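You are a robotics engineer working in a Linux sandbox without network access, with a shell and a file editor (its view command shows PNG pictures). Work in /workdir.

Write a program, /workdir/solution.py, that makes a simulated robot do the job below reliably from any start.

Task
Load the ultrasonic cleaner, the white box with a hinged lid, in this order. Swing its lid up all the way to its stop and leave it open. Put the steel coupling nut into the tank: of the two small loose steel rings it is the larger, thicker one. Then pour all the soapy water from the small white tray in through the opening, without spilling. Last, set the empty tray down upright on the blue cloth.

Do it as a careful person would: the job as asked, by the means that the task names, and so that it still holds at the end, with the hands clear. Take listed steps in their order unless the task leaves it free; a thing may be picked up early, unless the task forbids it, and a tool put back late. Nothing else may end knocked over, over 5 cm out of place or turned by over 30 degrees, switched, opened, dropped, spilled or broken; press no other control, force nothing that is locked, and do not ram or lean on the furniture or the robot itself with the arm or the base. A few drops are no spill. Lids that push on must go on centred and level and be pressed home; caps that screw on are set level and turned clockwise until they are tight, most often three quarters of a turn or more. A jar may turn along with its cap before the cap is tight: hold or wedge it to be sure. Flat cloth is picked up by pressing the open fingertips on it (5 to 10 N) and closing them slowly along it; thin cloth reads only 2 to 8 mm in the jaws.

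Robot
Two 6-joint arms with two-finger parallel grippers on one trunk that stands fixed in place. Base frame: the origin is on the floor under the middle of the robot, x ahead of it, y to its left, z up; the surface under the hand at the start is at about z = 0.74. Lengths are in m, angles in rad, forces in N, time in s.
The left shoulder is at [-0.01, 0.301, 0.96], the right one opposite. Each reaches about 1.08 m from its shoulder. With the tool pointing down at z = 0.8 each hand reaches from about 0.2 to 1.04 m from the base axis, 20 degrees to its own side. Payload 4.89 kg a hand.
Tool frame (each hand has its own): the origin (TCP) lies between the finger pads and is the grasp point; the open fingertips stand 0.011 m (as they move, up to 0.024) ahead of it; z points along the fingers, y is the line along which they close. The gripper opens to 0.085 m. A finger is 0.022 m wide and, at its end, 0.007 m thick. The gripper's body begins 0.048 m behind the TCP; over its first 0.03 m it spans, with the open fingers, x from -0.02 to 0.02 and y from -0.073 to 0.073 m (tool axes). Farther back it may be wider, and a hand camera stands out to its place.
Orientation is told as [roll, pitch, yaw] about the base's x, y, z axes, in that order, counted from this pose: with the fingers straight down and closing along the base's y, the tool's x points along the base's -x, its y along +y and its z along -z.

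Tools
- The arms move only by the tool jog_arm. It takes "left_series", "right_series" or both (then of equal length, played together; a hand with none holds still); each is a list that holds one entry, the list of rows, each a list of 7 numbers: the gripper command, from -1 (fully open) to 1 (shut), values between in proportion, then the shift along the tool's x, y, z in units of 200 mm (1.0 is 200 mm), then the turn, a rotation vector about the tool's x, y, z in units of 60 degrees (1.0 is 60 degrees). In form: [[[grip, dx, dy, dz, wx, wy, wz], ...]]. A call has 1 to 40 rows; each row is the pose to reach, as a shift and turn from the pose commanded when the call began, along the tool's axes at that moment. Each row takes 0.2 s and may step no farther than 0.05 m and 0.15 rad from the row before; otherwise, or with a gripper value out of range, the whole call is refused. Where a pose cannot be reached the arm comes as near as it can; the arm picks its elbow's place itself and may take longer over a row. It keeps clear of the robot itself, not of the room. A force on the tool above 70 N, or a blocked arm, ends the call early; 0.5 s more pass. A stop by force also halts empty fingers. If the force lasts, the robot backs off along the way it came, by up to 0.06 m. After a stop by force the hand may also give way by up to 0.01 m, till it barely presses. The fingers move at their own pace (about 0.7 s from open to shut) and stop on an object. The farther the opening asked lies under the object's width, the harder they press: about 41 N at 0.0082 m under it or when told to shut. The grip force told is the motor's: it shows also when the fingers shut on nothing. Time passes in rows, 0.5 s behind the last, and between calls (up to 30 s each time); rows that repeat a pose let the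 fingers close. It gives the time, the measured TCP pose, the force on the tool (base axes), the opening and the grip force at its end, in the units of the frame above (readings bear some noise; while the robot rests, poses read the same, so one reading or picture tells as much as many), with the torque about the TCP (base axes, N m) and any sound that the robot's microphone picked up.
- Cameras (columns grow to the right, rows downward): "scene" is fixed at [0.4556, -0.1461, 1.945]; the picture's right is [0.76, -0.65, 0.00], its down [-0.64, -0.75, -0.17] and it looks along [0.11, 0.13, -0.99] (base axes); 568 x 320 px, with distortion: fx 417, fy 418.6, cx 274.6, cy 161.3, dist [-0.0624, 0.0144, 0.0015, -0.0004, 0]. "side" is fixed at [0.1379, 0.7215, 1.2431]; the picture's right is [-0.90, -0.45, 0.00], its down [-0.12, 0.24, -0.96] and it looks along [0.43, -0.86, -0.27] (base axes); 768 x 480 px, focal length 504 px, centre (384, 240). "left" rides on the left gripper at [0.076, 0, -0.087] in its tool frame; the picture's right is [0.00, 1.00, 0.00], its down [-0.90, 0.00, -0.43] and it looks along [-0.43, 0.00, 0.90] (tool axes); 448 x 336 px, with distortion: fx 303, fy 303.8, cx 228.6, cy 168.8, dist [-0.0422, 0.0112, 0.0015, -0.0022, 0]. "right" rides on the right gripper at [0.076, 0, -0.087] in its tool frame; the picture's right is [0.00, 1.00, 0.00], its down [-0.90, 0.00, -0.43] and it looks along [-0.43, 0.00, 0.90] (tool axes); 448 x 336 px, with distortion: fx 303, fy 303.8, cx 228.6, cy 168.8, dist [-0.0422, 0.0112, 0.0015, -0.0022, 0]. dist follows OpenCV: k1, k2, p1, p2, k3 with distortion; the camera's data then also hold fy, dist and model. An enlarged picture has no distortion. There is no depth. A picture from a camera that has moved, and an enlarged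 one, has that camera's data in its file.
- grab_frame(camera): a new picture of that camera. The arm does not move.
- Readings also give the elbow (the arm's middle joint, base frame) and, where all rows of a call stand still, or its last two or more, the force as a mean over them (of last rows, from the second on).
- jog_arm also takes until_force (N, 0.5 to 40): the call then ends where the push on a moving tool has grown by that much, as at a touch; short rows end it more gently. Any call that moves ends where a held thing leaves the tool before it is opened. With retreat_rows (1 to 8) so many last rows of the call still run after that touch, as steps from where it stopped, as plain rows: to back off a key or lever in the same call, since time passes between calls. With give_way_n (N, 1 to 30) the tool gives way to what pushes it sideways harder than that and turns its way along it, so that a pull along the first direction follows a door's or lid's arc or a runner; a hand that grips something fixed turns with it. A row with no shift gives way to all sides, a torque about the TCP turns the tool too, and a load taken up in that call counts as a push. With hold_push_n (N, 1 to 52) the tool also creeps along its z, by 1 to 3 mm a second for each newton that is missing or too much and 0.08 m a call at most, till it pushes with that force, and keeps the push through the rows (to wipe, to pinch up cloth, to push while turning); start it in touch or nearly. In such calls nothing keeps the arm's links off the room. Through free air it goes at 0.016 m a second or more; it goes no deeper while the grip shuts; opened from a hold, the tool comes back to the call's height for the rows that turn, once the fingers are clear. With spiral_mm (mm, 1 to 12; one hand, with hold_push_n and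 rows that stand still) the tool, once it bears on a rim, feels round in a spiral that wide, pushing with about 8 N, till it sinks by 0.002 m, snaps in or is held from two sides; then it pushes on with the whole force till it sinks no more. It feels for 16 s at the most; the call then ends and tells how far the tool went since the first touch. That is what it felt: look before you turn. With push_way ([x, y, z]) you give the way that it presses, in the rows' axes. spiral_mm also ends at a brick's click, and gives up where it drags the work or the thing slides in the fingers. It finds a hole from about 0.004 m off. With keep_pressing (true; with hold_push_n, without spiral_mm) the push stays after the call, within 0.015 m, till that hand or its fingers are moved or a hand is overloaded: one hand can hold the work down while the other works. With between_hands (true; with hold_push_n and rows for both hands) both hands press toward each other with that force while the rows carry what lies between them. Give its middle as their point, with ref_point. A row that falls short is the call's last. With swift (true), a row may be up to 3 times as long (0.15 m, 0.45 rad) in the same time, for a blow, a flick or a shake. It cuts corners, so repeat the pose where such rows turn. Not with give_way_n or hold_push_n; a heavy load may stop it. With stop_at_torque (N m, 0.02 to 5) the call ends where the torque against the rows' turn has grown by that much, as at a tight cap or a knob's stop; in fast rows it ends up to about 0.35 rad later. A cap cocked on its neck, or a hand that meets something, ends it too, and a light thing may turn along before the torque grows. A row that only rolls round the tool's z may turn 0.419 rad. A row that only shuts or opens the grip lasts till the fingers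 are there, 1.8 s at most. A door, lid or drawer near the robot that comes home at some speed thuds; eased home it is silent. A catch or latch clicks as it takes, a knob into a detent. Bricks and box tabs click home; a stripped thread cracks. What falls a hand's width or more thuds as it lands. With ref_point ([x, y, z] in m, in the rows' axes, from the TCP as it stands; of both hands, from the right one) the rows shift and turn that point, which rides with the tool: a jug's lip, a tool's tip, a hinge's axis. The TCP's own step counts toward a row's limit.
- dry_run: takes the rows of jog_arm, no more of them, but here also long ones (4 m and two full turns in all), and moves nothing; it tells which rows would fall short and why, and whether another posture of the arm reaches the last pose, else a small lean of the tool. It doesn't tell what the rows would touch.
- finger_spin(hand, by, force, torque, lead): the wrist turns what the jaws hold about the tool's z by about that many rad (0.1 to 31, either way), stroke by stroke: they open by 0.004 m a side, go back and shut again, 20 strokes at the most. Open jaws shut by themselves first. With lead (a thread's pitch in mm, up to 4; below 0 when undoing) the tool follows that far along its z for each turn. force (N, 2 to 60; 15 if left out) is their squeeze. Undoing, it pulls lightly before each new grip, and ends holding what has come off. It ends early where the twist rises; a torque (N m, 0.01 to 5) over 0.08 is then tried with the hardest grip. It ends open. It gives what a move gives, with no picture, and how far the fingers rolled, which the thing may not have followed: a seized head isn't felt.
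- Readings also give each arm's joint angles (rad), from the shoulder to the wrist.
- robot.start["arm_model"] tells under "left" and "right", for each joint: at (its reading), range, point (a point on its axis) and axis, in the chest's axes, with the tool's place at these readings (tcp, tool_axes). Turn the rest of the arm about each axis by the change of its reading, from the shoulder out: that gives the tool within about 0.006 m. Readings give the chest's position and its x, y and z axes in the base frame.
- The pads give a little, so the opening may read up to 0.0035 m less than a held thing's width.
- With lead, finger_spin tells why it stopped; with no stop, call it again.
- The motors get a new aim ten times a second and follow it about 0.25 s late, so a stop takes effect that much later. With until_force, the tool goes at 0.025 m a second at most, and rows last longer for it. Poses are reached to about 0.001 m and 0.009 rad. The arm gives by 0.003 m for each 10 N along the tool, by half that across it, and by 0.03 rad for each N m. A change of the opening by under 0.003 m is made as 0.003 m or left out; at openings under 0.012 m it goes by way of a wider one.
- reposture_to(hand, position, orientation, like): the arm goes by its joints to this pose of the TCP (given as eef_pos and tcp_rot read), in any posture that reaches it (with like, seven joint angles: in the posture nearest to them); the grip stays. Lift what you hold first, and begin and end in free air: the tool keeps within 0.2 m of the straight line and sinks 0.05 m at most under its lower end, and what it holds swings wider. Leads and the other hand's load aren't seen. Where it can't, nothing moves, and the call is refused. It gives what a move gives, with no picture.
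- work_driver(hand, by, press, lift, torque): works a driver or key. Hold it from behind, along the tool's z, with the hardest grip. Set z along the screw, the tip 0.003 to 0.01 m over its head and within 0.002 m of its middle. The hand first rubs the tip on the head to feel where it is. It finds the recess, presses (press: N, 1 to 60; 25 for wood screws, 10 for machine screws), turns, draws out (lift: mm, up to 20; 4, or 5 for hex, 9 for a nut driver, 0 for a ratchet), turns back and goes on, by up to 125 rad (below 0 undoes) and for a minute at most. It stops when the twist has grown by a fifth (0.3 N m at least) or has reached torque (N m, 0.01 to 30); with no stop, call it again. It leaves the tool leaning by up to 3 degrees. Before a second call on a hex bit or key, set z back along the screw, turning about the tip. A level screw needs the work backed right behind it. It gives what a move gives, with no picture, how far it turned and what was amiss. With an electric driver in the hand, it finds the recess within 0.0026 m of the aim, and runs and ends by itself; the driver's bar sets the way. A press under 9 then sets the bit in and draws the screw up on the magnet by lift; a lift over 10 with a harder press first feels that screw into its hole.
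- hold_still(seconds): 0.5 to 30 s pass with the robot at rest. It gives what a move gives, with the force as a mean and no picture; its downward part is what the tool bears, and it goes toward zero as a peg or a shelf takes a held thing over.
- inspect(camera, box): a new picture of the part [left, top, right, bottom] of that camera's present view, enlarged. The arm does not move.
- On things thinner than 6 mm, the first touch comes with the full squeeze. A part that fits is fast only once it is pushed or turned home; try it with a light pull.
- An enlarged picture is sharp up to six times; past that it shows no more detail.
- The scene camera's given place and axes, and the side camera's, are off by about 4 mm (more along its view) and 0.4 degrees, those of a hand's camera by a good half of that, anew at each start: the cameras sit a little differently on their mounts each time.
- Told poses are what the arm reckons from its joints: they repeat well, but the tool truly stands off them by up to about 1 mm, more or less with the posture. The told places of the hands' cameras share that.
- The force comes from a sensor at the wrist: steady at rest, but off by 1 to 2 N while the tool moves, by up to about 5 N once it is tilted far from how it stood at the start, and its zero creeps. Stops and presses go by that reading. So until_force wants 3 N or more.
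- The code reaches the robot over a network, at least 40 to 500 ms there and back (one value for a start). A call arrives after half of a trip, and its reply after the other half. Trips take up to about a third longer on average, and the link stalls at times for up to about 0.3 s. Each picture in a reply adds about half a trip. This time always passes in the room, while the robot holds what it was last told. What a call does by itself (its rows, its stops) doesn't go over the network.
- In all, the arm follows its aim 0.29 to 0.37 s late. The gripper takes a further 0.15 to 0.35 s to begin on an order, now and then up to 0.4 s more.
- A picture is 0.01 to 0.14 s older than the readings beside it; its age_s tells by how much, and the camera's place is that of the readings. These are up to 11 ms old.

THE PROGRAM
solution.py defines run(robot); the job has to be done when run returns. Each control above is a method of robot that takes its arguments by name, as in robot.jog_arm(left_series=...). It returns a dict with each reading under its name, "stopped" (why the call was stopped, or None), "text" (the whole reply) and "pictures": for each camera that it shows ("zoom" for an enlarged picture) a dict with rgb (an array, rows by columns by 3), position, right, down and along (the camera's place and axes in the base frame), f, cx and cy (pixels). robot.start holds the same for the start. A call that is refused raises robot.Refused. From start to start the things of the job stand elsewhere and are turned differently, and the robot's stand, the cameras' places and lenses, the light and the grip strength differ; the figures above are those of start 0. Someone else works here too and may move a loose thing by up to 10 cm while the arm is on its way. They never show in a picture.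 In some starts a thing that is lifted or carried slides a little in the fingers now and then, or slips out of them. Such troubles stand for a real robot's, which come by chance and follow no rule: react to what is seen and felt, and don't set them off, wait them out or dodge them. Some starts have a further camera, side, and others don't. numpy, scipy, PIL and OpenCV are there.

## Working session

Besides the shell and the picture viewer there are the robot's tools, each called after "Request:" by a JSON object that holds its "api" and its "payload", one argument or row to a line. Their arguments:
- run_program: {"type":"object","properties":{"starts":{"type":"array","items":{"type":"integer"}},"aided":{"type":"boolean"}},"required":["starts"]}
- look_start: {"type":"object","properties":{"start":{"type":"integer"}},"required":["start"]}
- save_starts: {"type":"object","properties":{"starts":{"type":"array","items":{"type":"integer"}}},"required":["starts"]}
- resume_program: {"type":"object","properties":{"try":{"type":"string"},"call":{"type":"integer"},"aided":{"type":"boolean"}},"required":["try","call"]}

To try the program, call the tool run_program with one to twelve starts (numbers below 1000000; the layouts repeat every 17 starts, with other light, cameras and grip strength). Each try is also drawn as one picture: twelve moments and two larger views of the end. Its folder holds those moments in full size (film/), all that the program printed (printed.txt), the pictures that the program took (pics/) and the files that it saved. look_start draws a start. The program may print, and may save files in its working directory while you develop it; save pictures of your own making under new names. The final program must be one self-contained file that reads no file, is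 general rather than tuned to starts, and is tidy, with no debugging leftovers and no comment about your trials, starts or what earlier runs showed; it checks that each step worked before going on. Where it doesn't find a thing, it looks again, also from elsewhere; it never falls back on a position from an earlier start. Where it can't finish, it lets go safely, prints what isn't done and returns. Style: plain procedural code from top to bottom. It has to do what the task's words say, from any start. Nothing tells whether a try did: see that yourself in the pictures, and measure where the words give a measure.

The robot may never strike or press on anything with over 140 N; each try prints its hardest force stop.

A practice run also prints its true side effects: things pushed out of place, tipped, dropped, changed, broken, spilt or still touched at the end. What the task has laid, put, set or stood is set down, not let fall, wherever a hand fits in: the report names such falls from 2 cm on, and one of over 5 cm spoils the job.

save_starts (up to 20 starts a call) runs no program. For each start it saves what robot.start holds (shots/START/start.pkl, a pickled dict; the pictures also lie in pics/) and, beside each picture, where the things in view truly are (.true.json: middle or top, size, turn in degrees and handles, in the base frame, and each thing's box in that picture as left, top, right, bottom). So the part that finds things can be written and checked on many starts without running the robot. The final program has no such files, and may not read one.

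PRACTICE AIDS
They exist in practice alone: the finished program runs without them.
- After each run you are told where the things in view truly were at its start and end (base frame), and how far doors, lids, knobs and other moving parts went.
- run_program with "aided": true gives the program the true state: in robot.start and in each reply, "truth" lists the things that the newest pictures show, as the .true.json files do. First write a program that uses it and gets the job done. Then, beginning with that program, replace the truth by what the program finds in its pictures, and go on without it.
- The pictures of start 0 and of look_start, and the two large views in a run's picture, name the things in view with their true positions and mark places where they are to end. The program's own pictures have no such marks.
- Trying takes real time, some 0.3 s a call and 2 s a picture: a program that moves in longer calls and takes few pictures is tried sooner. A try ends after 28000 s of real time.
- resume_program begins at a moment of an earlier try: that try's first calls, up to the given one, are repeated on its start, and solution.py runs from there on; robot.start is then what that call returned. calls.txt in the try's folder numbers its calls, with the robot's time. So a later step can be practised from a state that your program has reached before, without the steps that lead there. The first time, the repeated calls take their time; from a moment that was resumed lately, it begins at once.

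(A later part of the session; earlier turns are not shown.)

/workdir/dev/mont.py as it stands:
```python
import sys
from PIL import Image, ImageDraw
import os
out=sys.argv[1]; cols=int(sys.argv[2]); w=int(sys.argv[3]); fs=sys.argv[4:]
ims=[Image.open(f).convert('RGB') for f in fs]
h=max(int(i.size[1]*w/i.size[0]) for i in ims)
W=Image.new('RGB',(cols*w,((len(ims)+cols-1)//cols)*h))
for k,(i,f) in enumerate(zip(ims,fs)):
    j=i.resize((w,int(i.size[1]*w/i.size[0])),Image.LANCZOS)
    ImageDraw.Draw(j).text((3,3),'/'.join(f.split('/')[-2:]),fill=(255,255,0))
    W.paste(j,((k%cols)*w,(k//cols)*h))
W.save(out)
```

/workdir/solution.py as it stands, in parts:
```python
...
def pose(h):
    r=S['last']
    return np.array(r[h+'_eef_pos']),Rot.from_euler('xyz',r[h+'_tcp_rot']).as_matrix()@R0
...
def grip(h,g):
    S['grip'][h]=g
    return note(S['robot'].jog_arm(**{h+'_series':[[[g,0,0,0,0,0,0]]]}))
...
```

View /tmp/m0.png

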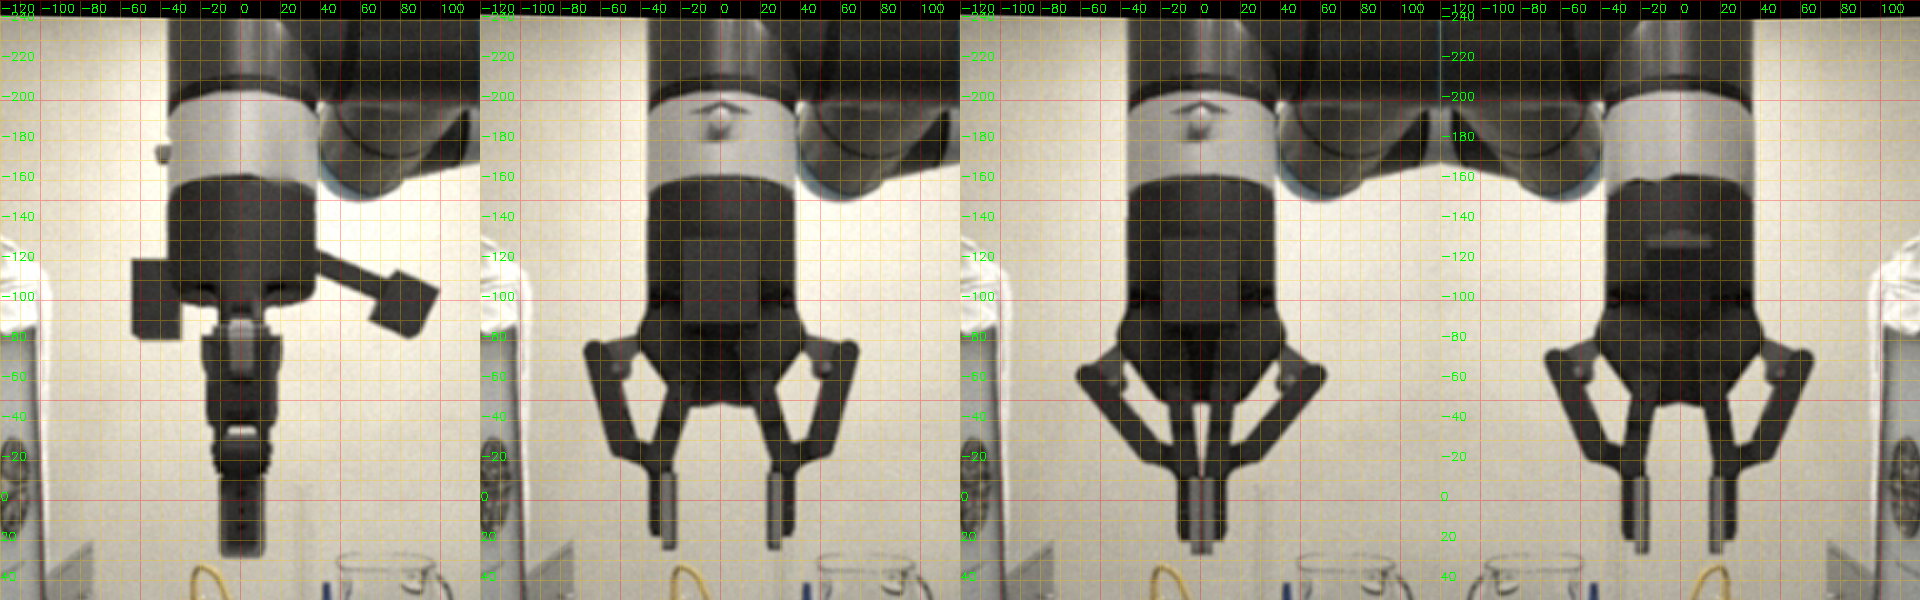

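```bash
cd /workdir; cat > dev/mo.py <<'E'
import numpy as np, cv2, pickle
from scipy.spatial.transform import Rotation
from types import SimpleNamespace
UP=np.array([0,0,1.0])
S=SimpleNamespace()
def axes(heading,tilt,spin=0.0):
    return Rotation.from_euler('ZY',[heading,-tilt],degrees=True).as_matrix()@np.diag([-1.0,1,-1])@Rotation.from_euler('Z',spin,degrees=True).as_matrix()
def way(a): return np.array([np.cos(np.radians(a)),np.sin(np.radians(a)),0.0])
def measured(h):
    return np.array(S.last[h+'_eef_pos']),Rotation.from_euler('xyz',S.last[h+'_tcp_rot']).as_matrix()@np.diag([-1.0,1,-1])
def init(robot):
    S.robot=robot; S.last=robot.start; S.grip={'left':-1.0,'right':-1.0}
    S.cmd={h:measured(h) for h in ('left','right')}
    S.pose={h:np.r_[S.cmd[h][0],0,0,0] for h in S.cmd}
def play(h,poses,**kw):
    poses=[np.array(p,float) for p in poses]
    while poses:
        part,poses=poses[:40],poses[40:]
        p,R=S.cmd[h]
        rows=[[S.grip[h],*(R.T@(q[:3]-p)/0.2),*(Rotation.from_matrix(R.T@axes(*q[3:])).as_rotvec()/(np.pi/3))] for q in part]
        S.last=r=S.robot.jog_arm(**{h+'_series':[np.array(rows).tolist()]},**kw)
        q=part[-1]; S.pose[h]=q.copy(); S.cmd[h]=(q[:3],axes(*q[3:]))
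        mp,mR=measured(h)
        e=mp-q[:3]; er=np.degrees(Rotation.from_matrix(mR@axes(*q[3:]).T).magnitude())
        print('  %s t %.1f'%(h,r['time_s']),np.round(q,3),'err mm',np.round(e*1000,1),'deg %.2f'%er,'F',r[h+'_wrist_force'],'T',r[h+'_wrist_torque'],'o',r[h+'_opening'],r[h+'_grip_force'],'q',np.round(r[h+'_joint angles'],2),r['stopped'] or '')
        if 'ound' in r['text']: print([l for l in r['text'].split('\n') if 'ound' in l])
        if r['stopped'] or np.linalg.norm(e)>0.006:
            S.cmd[h]=(mp,mR); S.pose[h][:3]=mp
            if r['stopped']: return False
    return True
def move(h,pos=None,ang=None,speed=0.2,turn=35,opening=None,hold=0,**kw):
    a=S.pose[h]; b=np.r_[a[:3] if pos is None else pos,a[3:] if ang is None else ang]
    if opening is not None: S.grip[h]=float(np.clip(1-2*opening/0.085,-1,1))
    d=np.abs(b-a)[3:]
    n=int(np.ceil(np.pi/2*max(np.linalg.norm(b[:3]-a[:3])/speed,np.hypot(d[0]+d[2],d[1])/turn)/0.2))
    n=max(n,1)
    return play(h,[a+(b-a)*(1-np.cos(np.pi*i/n))/2 for i in range(1,n+1)]+[b]*hold,**kw)
def snap(cam,name,box=None):
    r=S.robot.grab_frame(camera=cam) if box is None else S.robot.inspect(camera=cam,box=box)
    pic=r['pictures'][cam if box is None else 'zoom']
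    pickle.dump(pic,open(name+'.pkl','wb'))
    cv2.imwrite(name+'.png',pic['rgb'][:,:,::-1])
    return r
def truth(r):
    return {x['name']:x for x in r['truth']}
E
cat > dev/e4.py <<'E'
def run(robot):
    init(robot)
    T=truth(robot.start)
    piv=np.array(T['ultrasonic cleaner lid']['pivot']); yaw=-1.6; u=way(yaw)
    mid=piv-0.105*u; mid[2]=0.865
    R=axes(yaw,58)
    def tcp(phi,r,below=0.002):
        f=np.radians(phi)
        c=piv+r*(-np.cos(f)*u+np.sin(f)*UP)-below*(np.sin(f)*u+np.cos(f)*UP)
        return c-R@np.array([-0.011,0,0.024])
    A=(yaw,58,0)
    move('left',[0.5,0.3,1.15],(0,0,0))
    snap('left','l_park')
    move('right',tcp(0,0.30,-0.06),A,opening=0)
    snap('right','r_hook0')
    move('right',tcp(0,0.26,0.011),speed=0.1)
    snap('right','r_hook1')
    move('right',tcp(0,0.235,0.011),speed=0.03)
    play('right',[np.r_[tcp(f,r,b),A] for f,r,b in [(0,.235,.006),(1,.234,.004),(2,.233,.002),(4,.231,.002),(7,.229,.002),(11,.227,.002)]+[(f,.224,.002) for f in list(range(16,92,5))+[94,96,97]]],)
    for k in range(10):
        move('right',tcp(98+0.5*k,0.224),hold=2)
        print(98+0.5*k,truth(robot.grab_frame(camera='scene')).get('ultrasonic cleaner lid',{}).get('now'))
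        if S.last['right_wrist_force'][0]<-3: break
    move('right',tcp(90,0.224)-0.18*u)
    snap('right','r_lid')
    move('right',[0.45,-0.4,1.15],(0,0,0),opening=0.085)
    # nut
    nut=np.array(T['coupling nut']['centre'])
    A=(0,25,180)
    for sp in (90,):
        move('left',[0.6,0.2,1.1],(0,10,sp))
    print(S.last['text'])
E
cat dev/mo.py dev/e4.py > solution.py
```

```text
(no output)
```

Request:
{"api": "run_program", "payload": {
  "starts": [10],
  "aided": true
}}

```text
start 10: the program ran to its end; ended at 41 s after 24 calls; force stops 0; side effects: none; picture: runs/005_start10/film.png
truly, at the start (base frame, m): ultrasonic cleaner lid middle [0.812, -0.246, 0.867], turned to -0.0 degrees (shut 0.0, open 100.0); coupling nut middle [0.948, -0.008, 0.748], turned -90.0 degrees; ultrasonic cleaner middle [0.821, -0.244, 0.802], turned -92.0 degrees; soapy water tray middle [0.595, -0.287, 0.761], turned -1.0 degrees; wiping cloth middle [0.467, 0.048, 0.741], its own corners [[0.344, 0.174, 0.741], [0.34, -0.065, 0.741], [0.581, -0.072, 0.741], [0.586, 0.167, 0.741]], 100% lying open
truly, at the end (base frame, m): ultrasonic cleaner lid middle [0.945, -0.249, 0.981], turned to 100.0 degrees (shut 0.0, open 100.0); coupling nut middle [0.948, -0.008, 0.748], turned -90.0 degrees; ultrasonic cleaner middle [0.821, -0.244, 0.802], turned -92.0 degrees; soapy water tray middle [0.595, -0.287, 0.761], turned -1.0 degrees; wiping cloth middle [0.467, 0.048, 0.741], its own corners [[0.344, 0.174, 0.741], [0.34, -0.065, 0.741], [0.581, -0.072, 0.741], [0.586, 0.167, 0.741]], 100% lying open; front organiser lid middle [0.747, 0.427, 0.896], turned to -0.0 degrees (shut 0.0, open 100.0); second organiser lid middle [0.804,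 0.427, 0.896], turned to -0.0 degrees (shut 0.0, open 100.0); marker pen middle [0.705, 0.175, 0.749], turned -82.0 degrees; lab thermometer middle [0.615, 0.05, 0.745], turned -88.0 degrees; third organiser lid middle [0.861, 0.427, 0.896], turned to -0.0 degrees (shut 0.0, open 100.0); lid middle [0.64, 0.51, 0.829], turned -90.0 degrees; measuring jug middle [0.69, -0.5, 0.812], turned -70.0 degrees; water jug middle [0.435, -0.695, 0.845], turned -140.0 degrees; rear organiser lid middle [0.918, 0.427, 0.896], turned to -0.0 degrees (shut 0.0, open 100.0); silica sand jar middle [0.64, 0.51, 0.786], turned -90.0 degrees
truly, parts that move: ultrasonic cleaner lid turns from 0 (shut) to 100 (open) degrees: -0 at the start, -0 to 100 on the way, 100 at the end; front organiser lid turns from 0 (shut) to 100 (open) degrees: -0 at the start, -0 to -0 on the way, -0 at the end; second organiser lid turns from 0 (shut) to 100 (open) degrees: -0 at the start, -0 to -0 on the way, -0 at the end; ultrasonic cleaner start key slides from 0 (shut) to 2 (open) mm: -0 at the start, -0 to -0 on the way, -0 at the end; lower rod holder bolt turns from 0 (shut) to 360 (open) degrees: 0 at the start, 0 to 0 on the way, 0 at the end; lower rod holder slides from 0 (shut) to 170 (open) mm: 0 at the start, 0 to 0 on the way, 0 at the end; upper rod holder bolt turns from 0 (shut) to 360 (open) degrees: 0 at the start, 0 to 0 on the way, 0 at the end; dewar bail turns from -152 (shut) to 152 (open) degrees: 150.3 at the start, 150.3 to 150.3 on the way, 150.3 at the end
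 right t 20.2 [ 0.929 -0.249  1.093 -1.6   58.     0.   ] err mm [-0.6  0.4 -0.3] deg 0.23 F [0.8, 1.1, 4.6] T [-0.15, 0.62, -0.11] o 0.0 34.5 q [0.06 0.66 0.   1.32 3.   1.65 0.05] 
98.0 97.9
  right t 22.0 [ 0.931 -0.249  1.093 -1.6   58.     0.   ] err mm [-0.4 -0.3 -0. ] deg 0.23 F [1.0, 1.0, 4.5] T [-0.13, 0.61, -0.09] o 0.0 34.4 q [0.06 0.67 0.   1.32 2.99 1.65 0.05] 
98.5 98.4
  right t 23.8 [ 0.933 -0.249  1.093 -1.6   58.     0.   ] err mm [-0.3 -0.5 -0.5] deg 0.23 F [0.9, 1.2, 4.6] T [-0.15, 0.63, -0.11] o 0.0 34.5 q [0.06 0.67 0.   1.31 2.99 1.65 0.05] 
99.0 98.9
  right t 25.5 [ 0.935 -0.249  1.093 -1.6   58.     0.   ] err mm [-0.   0.1 -0.2] deg 0.23 F [0.9, 1.1, 4.6] T [-0.15, 0.64, -0.11] o 0.0 33.9 q [0.06 0.68 0.   1.3  2.99 1.65 0.05] 
99.5 99.5
  right t 27.3 [ 0.937 -0.249  1.092 -1.6   58.     0.   ] err mm [ 0.1 -0.3 -0. ] deg 0.23 F [0.5, 1.2, 4.6] T [-0.16, 0.59, -0.13] o 0.0 34.7 q [0.06 0.68 0.   1.29 2.99 1.65 0.05] 
100.0 100.0
  right t 29.0 [ 0.939 -0.249  1.092 -1.6   58.     0.   ] err mm [-1.5 -0.2  0.5] deg 0.25 F [-4.0, 1.9, 6.0] T [-0.16, 0.61, -0.15] o 0.0 32.9 q [0.06 0.68 0.   1.29 2.99 1.65 0.05] 
100.5 100.0
  right t 32.0 [ 0.718 -0.243  1.095 -1.6   58.     0.   ] err mm [ 0.2 -0.6 -0.4] deg 0.15 F [1.1, 1.0, 4.4] T [-0.11, 0.63, -0.1] o 0.0 35.0 q [0.11 0.24 0.   1.97 3.22 1.69 0.07] 
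  right t 35.9 [ 0.45 -0.4   1.15  0.    0.    0.  ] err mm [-0.4  0.3  0.1] deg 0.20 F [-0.1, 0.1, -0.2] T [-0.01, -0.01, 0.0] o 0.0848 0.1 q [-0.3  -0.3   0.    1.8   1.51  1.57 -0.3 ] 
  left t 41.0 [ 0.6  0.2  1.1  0.  10.  90. ] err mm [0.4 0.1 0. ] deg 0.03 F [-0.2, 0.2, 0.4] T [-0.02, -0.04, -0.02] o 0.0852 0.1 q [ 0.17  0.1   0.    1.63  1.9   1.6  -1.41] 
time_s: 41.0
left_eef_pos: [0.6004, 0.2001, 1.1]
left_tcp_rot: [0.174, 0.0, -1.571]
left_wrist_force: [-0.2, 0.2, 0.4]
left_wrist_torque: [-0.02, -0.04, -0.02]
left_opening: 0.0852
left_grip_force: 0.1
left_joint angles: [0.166, 0.099, 0.0, 1.628, 1.901, 1.599, -1.407]
left_elbow: [0.1011, 0.4059, 1.383]
right_eef_pos: [0.4498, -0.3997, 1.15]
right_tcp_rot: [0.002, -0.002, -0.002]
right_wrist_force: [-0.1, 0.1, -0.1]
right_wrist_torque: [-0.01, -0.01, 0.01]
right_opening: 0.0848
right_grip_force: 0.0
right_joint angles: [-0.3, -0.298, 0.0, 1.803, 1.506, 1.569, -0.298]
right_elbow: [-0.057, -0.3761, 1.3659]
left joints allow a turn about the tool's z of: [1.571, -4.363]
chest position: [-0.0002, 0.0001, 0.96]
chest axes: [[1.0, 0.0, 0.0], [0.0, 1.0, 0.0], [0.0, 0.0, 1.0]]
```

```bash
cd /workdir; d=$(ls -d runs/* | tail -1); cat $d/printed.txt | cut -c1-250; cat $d/calls.txt | tail -5
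```

```text
  left t 3.2 [0.5  0.3  1.15 0.   0.   0.  ] err mm [-0.4  0.5  0.2] deg 0.06 F [0.2, 0.1, 0.2] T [-0.02, 0.01, 0.0] o 0.0852 0.0 q [-0.03 -0.13  0.    1.68  1.54  1.57 -0.03] 
  right t 7.8 [ 0.6   -0.24   0.931 -1.6   58.     0.   ] err mm [-0.3 -0.   0. ] deg 0.12 F [0.7, 0.8, 4.6] T [-0.1, 0.6, -0.07] o 0.0 34.5 q [0.15 0.43 0.   2.38 3.82 1.73 0.1 ] 
  right t 10.3 [ 0.64  -0.241  0.86  -1.6   58.     0.   ] err mm [-0.3  0.  -0.3] deg 0.23 F [0.9, 0.9, 4.8] T [-0.1, 0.65, -0.08] o 0.0 34.7 q [0.13 0.69 0.   2.27 3.96 1.71 0.09] 
  right t 12.9 [ 0.665 -0.242  0.86  -1.6   58.     0.   ] err mm [-0.1  0.1  0. ] deg 0.23 F [0.5, 0.8, 4.5] T [-0.12, 0.6, -0.08] o 0.0 34.6 q [0.12 0.7  0.   2.2  3.91 1.7  0.08] 
  right t 18.7 [ 0.925 -0.249  1.094 -1.6   58.     0.   ] err mm [ 0.2 -0.2 -1.1] deg 0.23 F [0.7, 1.4, 4.7] T [-0.17, 0.63, -0.15] o 0.0 34.8 q [0.06 0.66 0.   1.34 3.   1.65 0.05] 
  right t 20.2 [ 0.929 -0.249  1.093 -1.6   58.     0.   ] err mm [-0.6  0.4 -0.3] deg 0.23 F [0.8, 1.1, 4.6] T [-0.15, 0.62, -0.11] o 0.0 34.5 q [0.06 0.66 0.   1.32 3.   1.65 0.05] 
98.0 97.9
  right t 22.0 [ 0.931 -0.249  1.093 -1.6   58.     0.   ] err mm [-0.4 -0.3 -0. ] deg 0.23 F [1.0, 1.0, 4.5] T [-0.13, 0.61, -0.09] o 0.0 34.4 q [0.06 0.67 0.   1.32 2.99 1.65 0.05] 
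98.5 98.4
  right t 23.8 [ 0.933 -0.249  1.093 -1.6   58.     0.   ] err mm [-0.3 -0.5 -0.5] deg 0.23 F [0.9, 1.2, 4.6] T [-0.15, 0.63, -0.11] o 0.0 34.5 q [0.06 0.67 0.   1.31 2.99 1.65 0.05] 
99.0 98.9
  right t 25.5 [ 0.935 -0.249  1.093 -1.6   58.     0.   ] err mm [-0.   0.1 -0.2] deg 0.23 F [0.9, 1.1, 4.6] T [-0.15, 0.64, -0.11] o 0.0 33.9 q [0.06 0.68 0.   1.3  2.99 1.65 0.05] 
99.5 99.5
  right t 27.3 [ 0.937 -0.249  1.092 -1.6   58.     0.   ] err mm [ 0.1 -0.3 -0. ] deg 0.23 F [0.5, 1.2, 4.6] T [-0.16, 0.59, -0.13] o 0.0 34.7 q [0.06 0.68 0.   1.29 2.99 1.65 0.05] 
100.0 100.0
  right t 29.0 [ 0.939 -0.249  1.092 -1.6   58.     0.   ] err mm [-1.5 -0.2  0.5] deg 0.25 F [-4.0, 1.9, 6.0] T [-0.16, 0.61, -0.15] o 0.0 32.9 q [0.06 0.68 0.   1.29 2.99 1.65 0.05] 
100.5 100.0
  right t 32.0 [ 0.718 -0.243  1.095 -1.6   58.     0.   ] err mm [ 0.2 -0.6 -0.4] deg 0.15 F [1.1, 1.0, 4.4] T [-0.11, 0.63, -0.1] o 0.0 35.0 q [0.11 0.24 0.   1.97 3.22 1.69 0.07] 
  right t 35.9 [ 0.45 -0.4   1.15  0.    0.    0.  ] err mm [-0.4  0.3  0.1] deg 0.20 F [-0.1, 0.1, -0.2] T [-0.01, -0.01, 0.0] o 0.0848 0.1 q [-0.3  -0.3   0.    1.8   1.51  1.57 -0.3 ] 
  left t 41.0 [ 0.6  0.2  1.1  0.  10.  90. ] err mm [0.4 0.1 0. ] deg 0.03 F [-0.2, 0.2, 0.4] T [-0.02, -0.04, -0.02] o 0.0852 0.1 q [ 0.17  0.1   0.    1.63  1.9   1.6  -1.41] 
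time_s: 41.0
left_eef_pos: [0.6004, 0.2001, 1.1]
left_tcp_rot: [0.174, 0.0, -1.571]
left_wrist_force: [-0.2, 0.2, 0.4]
left_wrist_torque: [-0.02, -0.04, -0.02]
left_opening: 0.0852
left_grip_force: 0.1
left_joint angles: [0.166, 0.099, 0.0, 1.628, 1.901, 1.599, -1.407]
left_elbow: [0.1011, 0.4059, 1.383]
right_eef_pos: [0.4498, -0.3997, 1.15]
right_tcp_rot: [0.002, -0.002, -0.002]
right_wrist_force: [-0.1, 0.1, -0.1]
right_wrist_torque: [-0.01, -0.01, 0.01]
right_opening: 0.0848
right_grip_force: 0.0
right_joint angles: [-0.3, -0.298, 0.0, 1.803, 1.506, 1.569, -0.298]
right_elbow: [-0.057, -0.3761, 1.3659]
left joints allow a turn about the tool's z of: [1.571, -4.363]
chest position: [-0.0002, 0.0001, 0.96]
chest axes: [[1.0, 0.0, 0.0], [0.0, 1.0, 0.0], [0.0, 0.0, 1.0]]
20 29.2 s grab_frame
21 32.0 s jog_arm
22 32.2 s grab_frame
23 35.9 s jog_arm
24 41.0 s jog_arm
```

```bash
cd /workdir; cat > dev/e5.py <<'E'
def alltruth():
    T={}
    for c in ('left','right','side','scene'): T.update(truth(S.robot.grab_frame(camera=c)))
    return T
def run(robot):
    init(robot)
    T=alltruth()
    piv=np.array(T['ultrasonic cleaner lid']['pivot']); yaw=-1.6; u=way(yaw)
    mid=piv-0.105*u; mid[2]=0.865
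    nut=np.array(T['coupling nut']['centre'])
    A=(-5,25,180); z=axes(*A)[:,2]
    g=np.r_[nut[:2],0.7685]-0.004*way(A[0])
    move('left',g-0.25*z,A,opening=0.085); snap('left','n1')
    move('left',g-0.10*z,A); snap('left','n2')
    move('left',g-0.04*z,A,opening=0.052); snap('left','n3')
    move('left',g,A,speed=0.04); snap('left','n4'); snap('side','n4s')
    move('left',opening=0.0,hold=0); snap('left','n5')
    move('left',g-0.2*z,A,speed=0.15); snap('left','n6')
    B=(-22,25,180); zb=axes(*B)[:,2]
    d=np.r_[mid[:2],0.85]-0.01*way(B[0])
    move('left',d-0.11*zb,B); snap('left','n7')
    move('left',d,B,speed=0.1); snap('left','n8');snap('side','n8s')
    play('left',[np.r_[d-UP*0.002*i,B] for i in range(1,31)],until_force=4)
    snap('left','n9'); snap('side','n9s')
    move('left',opening=0.045)
    move('left',S.pose['left'][:3]+0.03*UP,speed=0.05)
    move('left',d-0.11*zb,speed=0.1,opening=0.045); snap('left','n10')
    move('left',[0.55,0.2,1.12],(0,0,0),opening=0.085);snap('left','n11')
    # tray
    T=alltruth()
    tr=T['soapy water tray']; c=np.array(tr['centre']); al=(tr['yaw']-yaw+90)%180-90
    side=1 if al>0 else -1
    h=al+yaw; th=35
    a=way(h); n=way(h+90)
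    g=np.r_[c[:2],0.778]+side*0.0425*n-0.005*a
    A=(h,th,0); z=axes(*A)[:,2]
    move('right',g+0.2*UP-0.02*a,(h,10,0)); snap('right','t1')
    move('right',g+0.07*UP,A,opening=0.035); snap('right','t2')
    move('right',g,A,speed=0.05); snap('right','t3'); snap('side','t3s')
    move('right',opening=0,hold=2); snap('right','t4')
    move('right',g+0.15*UP,speed=0.06,hold=3); snap('right','t5'); snap('side','t5s')
    H=yaw+side*90; a=way(H); n=way(H+90)
    def tp(beta,lipz,fw=0.0):
        b=np.radians(beta); lip=np.r_[mid[:2],lipz]+fw*a
        f=a*np.cos(b)-UP*np.sin(b); up=a*np.sin(b)+UP*np.cos(b)
        return np.r_[lip-0.075*f-0.004*up+side*0.0425*n,H,th-beta,0]
    q=tp(0,0.932,-0.005)
    move('right',q[:3],q[3:],speed=0.08,turn=20,hold=3); snap('right','t6'); snap('side','t6s')
    def lz(b): return np.interp(b,[0,15,45,110],[0.932,0.915,0.887,0.887])
    for b0,b1 in ((0,20),(20,35),(35,50),(50,75),(75,90),(90,105)):
        play('right',[tp(b,lz(b),-0.005) for b in np.linspace(b0,b1,13)[1:]]+[tp(b1,lz(b1),-0.005)]*3)
        snap('right','p%d'%b1); snap('side','p%ds'%b1); snap('left','p%dl'%b1)
    play('right',[tp(b,lz(b),-0.005) for b in np.linspace(105,0,25)[1:]]+[tp(0,lz(0),-0.005)]*3)
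    snap('right','t7')
    cl=np.array(T['wiping cloth']['centre'])
    H=side*35+25; a=way(H); n=way(H+90)
    g=np.r_[cl[:2],0.778]+side*0.0425*n-0.005*a
    move('right',g+0.16*UP,(H,th,0)); 
    move('right',g+0.015*UP,speed=0.1); snap('right','t8')
    play('right',[np.r_[g+UP*(0.015-0.0015*i),H,th,0] for i in range(1,20)],until_force=4)
    move('right',opening=0.035); snap('right','t9')
    move('right',g+0.15*UP,speed=0.1)
    move('right',[0.45,-0.3,1.1],(0,0,0)); snap('right','t10')
E
cat dev/mo.py dev/e5.py > solution.py
```

```text
(no output)
```

Request:
{"api": "resume_program", "payload": {
  "try": "runs/005_start10",
  "call": 23,
  "aided": true
}}

```text
start 10: the program ran to its end; ended at 175 s after 87 calls; force stops 0; side effects: none; picture: runs/006_start10/film.png
truly, at the start (base frame, m): ultrasonic cleaner lid middle [0.812, -0.246, 0.867], turned to -0.0 degrees (shut 0.0, open 100.0); coupling nut middle [0.948, -0.008, 0.748], turned -90.0 degrees; ultrasonic cleaner middle [0.821, -0.244, 0.802], turned -92.0 degrees; soapy water tray middle [0.595, -0.287, 0.761], turned -1.0 degrees; wiping cloth middle [0.467, 0.048, 0.741], its own corners [[0.344, 0.174, 0.741], [0.34, -0.065, 0.741], [0.581, -0.072, 0.741], [0.586, 0.167, 0.741]], 100% lying open
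truly, at the end (base frame, m): ultrasonic cleaner lid middle [0.945, -0.249, 0.981], turned to 100.0 degrees (shut 0.0, open 100.0); coupling nut middle [0.814, -0.243, 0.789], turned -93.0 degrees; ultrasonic cleaner middle [0.821, -0.243, 0.802], turned -92.0 degrees; soapy water tray middle [0.467, 0.047, 0.762], turned 60.0 degrees; wiping cloth middle [0.467, 0.048, 0.741], its own corners [[0.344, 0.174, 0.741], [0.34, -0.065, 0.741], [0.581, -0.072, 0.741], [0.586, 0.167, 0.741]], 100% lying open; front organiser lid middle [0.747, 0.427, 0.896], turned to -0.0 degrees (shut 0.0, open 100.0); marker pen middle [0.705, 0.175, 0.749], turned -82.0 degrees; second organiser lid middle [0.804, 0.427, 0.896], turned to -0.0 degrees (shut 0.0, open 100.0); lab thermometer middle [0.615, 0.05, 0.745], turned -88.0 degrees; measuring jug middle [0.69, -0.5, 0.812], turned -70.0 degrees; lid middle [0.64, 0.51, 0.829], turned -90.0 degrees; third organiser lid middle [0.861, 0.427, 0.896], turned to -0.0 degrees (shut 0.0, open 100.0)
truly, parts that move: ultrasonic cleaner lid turns from 0 (shut) to 100 (open) degrees: -0 at the start, -0 to 100 on the way, 100 at the end; front organiser lid turns from 0 (shut) to 100 (open) degrees: -0 at the start, -0 to -0 on the way, -0 at the end; second organiser lid turns from 0 (shut) to 100 (open) degrees: -0 at the start, -0 to -0 on the way, -0 at the end; ultrasonic cleaner start key slides from 0 (shut) to 2 (open) mm: -0 at the start, -0 to -0 on the way, -0 at the end; lower rod holder bolt turns from 0 (shut) to 360 (open) degrees: 0 at the start, 0 to 0 on the way, 0 at the end; lower rod holder slides from 0 (shut) to 170 (open) mm: 0 at the start, 0 to 0 on the way, 0 at the end; upper rod holder bolt turns from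 0 (shut) to 360 (open) degrees: 0 at the start, 0 to 0 on the way, 0 at the end; dewar bail turns from -152 (shut) to 152 (open) degrees: 150.3 at the start, 150.3 to 150.3 on the way, 150.3 at the end
 -0.314  0.936 88.4    0.     0.   ] err mm [ 0.4 -0.3 -0.5] deg 0.32 F [-0.2, -0.2, -1.6] T [0.0, 0.02, -0.01] o 0.0029 38.1 q [-0.04  0.61  0.    1.3   1.91  1.57 -1.59] 
  right t 132.1 [  0.777  -0.301   0.942  88.4   -15.      0.   ] err mm [-0.2 -0.2 -0.4] deg 0.12 F [-1.3, 0.5, -1.9] T [-0.1, -0.17, 0.03] o 0.0029 38.7 q [ 0.06  0.65  0.    1.24  1.86  1.83 -1.48] 
  right t 136.8 [  0.778  -0.273   0.958  88.4   -40.      0.   ] err mm [ 0.  -0.2 -0.1] deg 0.09 F [-3.5, 1.2, -2.1] T [-0.25, -0.41, 0.3] o 0.0029 37.5 q [ 0.22  0.77  0.    1.07  1.62  2.24 -1.25] 
  right t 141.6 [  0.778  -0.254   0.962  88.4   -55.      0.   ] err mm [-0.5 -0.2 -0.7] deg 0.24 F [-4.7, 2.0, -1.9] T [-0.3, -0.42, 0.54] o 0.0029 37.3 q [ 0.3   0.87  0.    0.93  1.38  2.46 -1.03] 
  right t 146.3 [  0.779  -0.234   0.96   88.4   -70.      0.   ] err mm [-0.2 -0.4 -0.4] deg 0.36 F [-5.4, 3.0, -2.2] T [-0.36, -0.3, 0.71] o 0.0029 37.4 q [ 0.36  1.04  0.    0.69  0.93  2.63 -0.71] 
  right t 153.5 [ 0.776 -0.325  0.928 88.4   35.     0.   ] err mm [-0.  -0.3 -0.4] deg 0.15 F [3.0, -0.7, 0.8] T [-0.01, 0.42, 0.24] o 0.0029 37.6 q [-0.25  0.62  0.    1.39  1.86  0.98 -1.84] 
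  right t 159.2 [ 0.428  0.065  0.938 60.    35.     0.   ] err mm [-0.1 -0.1 -0.8] deg 0.23 F [3.4, -1.0, 2.0] T [-0.06, 0.55, 0.27] o 0.0029 37.9 q [ 0.6   0.24  0.    2.16  2.96  1.32 -0.38] 
  right t 162.5 [ 0.428  0.065  0.793 60.    35.     0.   ] err mm [-0.2 -1.1 -0.3] deg 0.23 F [3.1, -0.8, 2.3] T [-0.11, 0.54, 0.26] o 0.0029 38.2 q [ 0.6   0.6   0.    2.21  3.38  1.32 -0.38] 
  right t 164.9 [ 0.428  0.065  0.765 60.    35.     0.   ] err mm [ 0.  -1.1 22.1] deg 0.43 F [3.2, -0.6, 3.7] T [-0.17, 0.58, 0.25] o 0.0029 37.4 q [ 0.6   0.62  0.    2.21  3.39  1.32 -0.38] stopped in row 7 (right hand): the force on the tool changed by as much as was asked; the commanded pose now lies on the row's line, as far along as the tool got
  right t 166.6 [ 0.428  0.064  0.787 60.    35.     0.   ] err mm [-0.1  0.   0. ] deg 0.23 F [3.2, -0.6, 2.9] T [-0.15, 0.54, 0.26] o 0.0348 0.0 q [ 0.6   0.62  0.    2.21  3.4   1.32 -0.38] 
  right t 170.1 [ 0.428  0.065  0.928 60.    35.     0.   ] err mm [-0.7 -0.3 -0.1] deg 0.23 F [3.1, -0.4, 2.5] T [-0.13, 0.52, 0.22] o 0.0348 0.1 q [ 0.6   0.26  0.    2.17  3.    1.32 -0.38] 
  right t 174.2 [ 0.45 -0.3   1.1   0.    0.    0.  ] err mm [ 0.2 -1.2 -2.4] deg 0.40 F [-0.3, 0.0, 0.1] T [-0.01, -0.03, -0.01] o 0.0348 0.0 q [-0.04 -0.25  0.    1.9   1.65  1.56 -0.04]
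```

```bash
cd /workdir; d=$(ls -d runs/* | tail -1); cat $d/printed.txt | cut -c1-250 | head -22
```

```text
  left t 46.0 [ 8.37000e-01  3.00000e-03  9.96000e-01 -4.97200e+00  2.48600e+01
  1.78995e+02] err mm [ 0.4  0.5 -0.2] deg 0.21 F [-0.2, 0.3, 0.1] T [-0.01, -0.04, -0.04] o 0.0852 0.0 q [ 0.37  0.79  0.    0.99  2.2   1.69 -2.86] 
  left t 47.3 [ 8.39e-01  2.00e-03  9.95e-01 -5.00e+00  2.50e+01  1.80e+02] err mm [-0.2  0.  -0.1] deg 0.19 F [0.2, 0.6, 0.0] T [-0.06, 0.03, -0.06] o 0.0852 0.1 q [ 0.37  0.8   0.    0.98  2.2   1.69 -2.88] 
  left t 49.6 [ 9.02e-01 -4.00e-03  8.59e-01 -5.00e+00  2.50e+01  1.80e+02] err mm [ 0.1 -0.2 -0.2] deg 0.19 F [0.2, 0.6, 0.2] T [-0.05, 0.02, -0.05] o 0.0852 0.1 q [ 0.35  1.08  0.    0.81  2.31  1.68 -2.9 ] 
  left t 51.3 [ 9.27e-01 -6.00e-03  8.05e-01 -5.00e+00  2.50e+01  1.80e+02] err mm [-0.1 -0.  -0.7] deg 0.19 F [0.2, 0.2, 0.0] T [0.01, 0.01, -0.01] o 0.0524 0.1 q [ 0.34  1.22  0.    0.68  2.32  1.68 -2.91] 
  left t 54.1 [ 9.44e-01 -8.00e-03  7.68e-01 -5.00e+00  2.50e+01  1.80e+02] err mm [ 0.4 -0.  -0.4] deg 0.19 F [0.4, 0.0, 0.5] T [0.02, 0.06, -0.01] o 0.0524 0.0 q [ 0.34  1.32  0.    0.55  2.3   1.67 -2.91] 
  left t 57.0 [ 9.44e-01 -8.00e-03  7.68e-01 -5.00e+00  2.50e+01  1.80e+02] err mm [ 0.5  0.1 -0.3] deg 0.19 F [0.3, 0.2, 0.7] T [0.0, 0.05, -0.03] o 0.0331 42.9 q [ 0.34  1.32  0.    0.55  2.3   1.67 -2.91] 
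  left t 60.3 [  0.86  -0.     0.95  -5.    25.   180.  ] err mm [ 0.7  0.1 -0.5] deg 0.19 F [0.2, 0.2, -0.5] T [0.0, 0.01, -0.04] o 0.0331 42.9 q [ 0.36  0.89  0.    0.94  2.25  1.69 -2.89] 
  left t 63.5 [  0.769  -0.225   0.95  -22.     25.    180.   ] err mm [ 0.1  0.  -0.2] deg 0.17 F [0.5, 0.7, 0.0] T [-0.05, 0.08, -0.08] o 0.0319 43.0 q [ 0.62  1.06  0.    0.61  2.09  1.67 -2.92] 
  left t 66.6 [  0.812  -0.242   0.85  -22.     25.    180.   ] err mm [ 0.1 -0.1 -0.1] deg 0.17 F [-0.1, 0.4, -0.1] T [-0.01, -0.01, -0.04] o 0.0319 43.2 q [ 0.61  1.35  0.    0.3   2.07  1.67 -2.93] 
  left t 72.0 [  0.812  -0.242   0.79  -22.     25.    180.   ] err mm [ 0.  -0.5 25.1] deg 0.17 F [0.2, -1.7, -1.0] T [0.07, 0.0, -0.01] o 0.0319 42.8 q [ 0.61  1.37  0.    0.32  2.12  1.67 -2.93] stopped in row 20 (left hand): the force on the tool
  left t 74.3 [  0.812  -0.243   0.815 -22.     25.    180.   ] err mm [-1.2 -0.6  0.4] deg 0.30 F [0.0, -4.0, 0.1] T [0.22, -0.02, 0.01] o 0.0449 0.1 q [ 0.61  1.37  0.    0.33  2.13  1.66 -2.94] 
  left t 76.2 [  0.812  -0.243   0.845 -22.     25.    180.   ] err mm [0.1 0.3 0.1] deg 0.21 F [0.2, 0.6, -0.4] T [-0.04, -0.02, -0.08] o 0.0449 0.1 q [ 0.61  1.35  0.    0.3   2.08  1.66 -2.94] 
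  left t 78.8 [  0.769  -0.225   0.95  -22.     25.    180.   ] err mm [0.3 0.6 0. ] deg 0.21 F [0.4, 0.2, -0.7] T [0.0, -0.01, -0.05] o 0.0449 0.0 q [ 0.62  1.06  0.    0.61  2.1   1.67 -2.93] 
  left t 88.0 [ 0.559  0.182  1.113 -0.911  1.035  7.451] err mm [ 0.7  1.6 -0.8] deg 0.14 F [0.5, -0.3, -0.1] T [0.05, 0.04, -0.01] o 0.0848 0.0 q [0.2  0.1  0.   1.55 1.67 1.57 0.05] 
  left t 90.1 [0.55 0.2  1.12 0.   0.   0.  ] err mm [ 2.   1.7 -0.8] deg 0.24 F [0.4, 0.0, -0.1] T [0.03, 0.04, 0.0] o 0.0852 0.1 q [0.16 0.07 0.   1.56 1.63 1.57 0.16] 
  right t 94.7 [ 0.571 -0.244  0.978 -1.    10.     0.   ] err mm [ 0.1  0.5 -0.1] deg 0.28 F [0.0, 0.0, 0.8] T [-0.02, -0.02, 0.01] o 0.0848 0.1 q [0.09 0.09 0.   1.97 2.23 1.59 0.1 ] 
  right t 97.0 [ 0.591 -0.244  0.848 -1.    35.     0.   ] err mm [ 0.2 -0.6 -0. ] deg 0.21 F [0.4, 0.5, 2.9] T [-0.09, 0.28, -0.03] o 0.0355 0.1 q [0.11 0.42 0.   2.32 3.34 1.65 0.1 ] 
  right t 100.4 [ 0.591 -0.244  0.778 -1.    35.     0.   ] err mm [-0.2 -0.5 -0.8] deg 0.27 F [0.6, 0.5, 3.1] T [-0.1, 0.34, -0.02] o 0.0355 0.1 q [0.11 0.63 0.   2.32 3.56 1.65 0.1 ] 
  right t 103.1 [ 0.591 -0.244  0.778 -1.    35.     0.   ] err mm [-0.2 -0.5 -0.7] deg 0.16 F [0.5, 0.4, 3.1] T [-0.03, 0.28, -0.03] o 0.0029 37.8 q [0.11 0.63 0.   2.32 3.56 1.64 0.1 ] 
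  right t 108.9 [ 0.591 -0.244  0.928 -1.    35.     0.   ] err mm [ 0.4 -0.3 -0.6] deg 0.20 F [0.7, 0.5, 0.7] T [-0.01, 0.3, -0.05] o 0.0029 38.1 q [0.11 0.2  0.   2.27 3.08 1.64 0.1 ] 
  right t 118.1 [ 0.776 -0.325  0.928 88.4   35.     0.   ] err mm [-0.6 -0.3 -0.1] deg 0.15 F [3.0, -0.2, 0.0] T [-0.12, 0.47, 0.24] o 0.0029 38.5 q [-0.25  0.62  0.    1.39  1.86  0.98 -1.84] 
```

```bash
cd /workdir/runs/006_start10; sed -n 23,25p printed.txt | cut -c1-250; python3 ../../dev/mont.py /tmp/m0.png 4 448 n1.png n2.png n3.png n4.png n5.png n6.png n7.png n8.png n9.png n10.png n11.png n9s.png;  python3 ../../dev/mont.py /tmp/m1.png 4 448 t1.png t2.png t3.png t5.png t6.png p20.png p35.png p50.png p75.png p90.png p105.png t7.png t8.png t9.png t10.png p50l.png
```

```text
  right t 122.5 [ 0.776 -0.322  0.932 88.4   15.     0.   ] err mm [ 0.3 -0.4 -0.4] deg 0.24 F [1.5, -0.4, -1.2] T [-0.01, 0.3, 0.06] o 0.0029 38.6 q [-0.14  0.6   0.    1.35  1.92  1.31 -1.68] 
  right t 127.3 [ 0.777 -0.314  0.936 88.4    0.     0.   ] err mm [ 0.4 -0.3 -0.5] deg 0.32 F [-0.2, -0.2, -1.6] T [0.0, 0.02, -0.01] o 0.0029 38.1 q [-0.04  0.61  0.    1.3   1.91  1.57 -1.59] 
  right t 132.1 [  0.777  -0.301   0.942  88.4   -15.      0.   ] err mm [-0.2 -0.2 -0.4] deg 0.12 F [-1.3, 0.5, -1.9] T [-0.1, -0.17, 0.03] o 0.0029 38.7 q [ 0.06  0.65  0.    1.24  1.86  1.83 -1.48] 
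```

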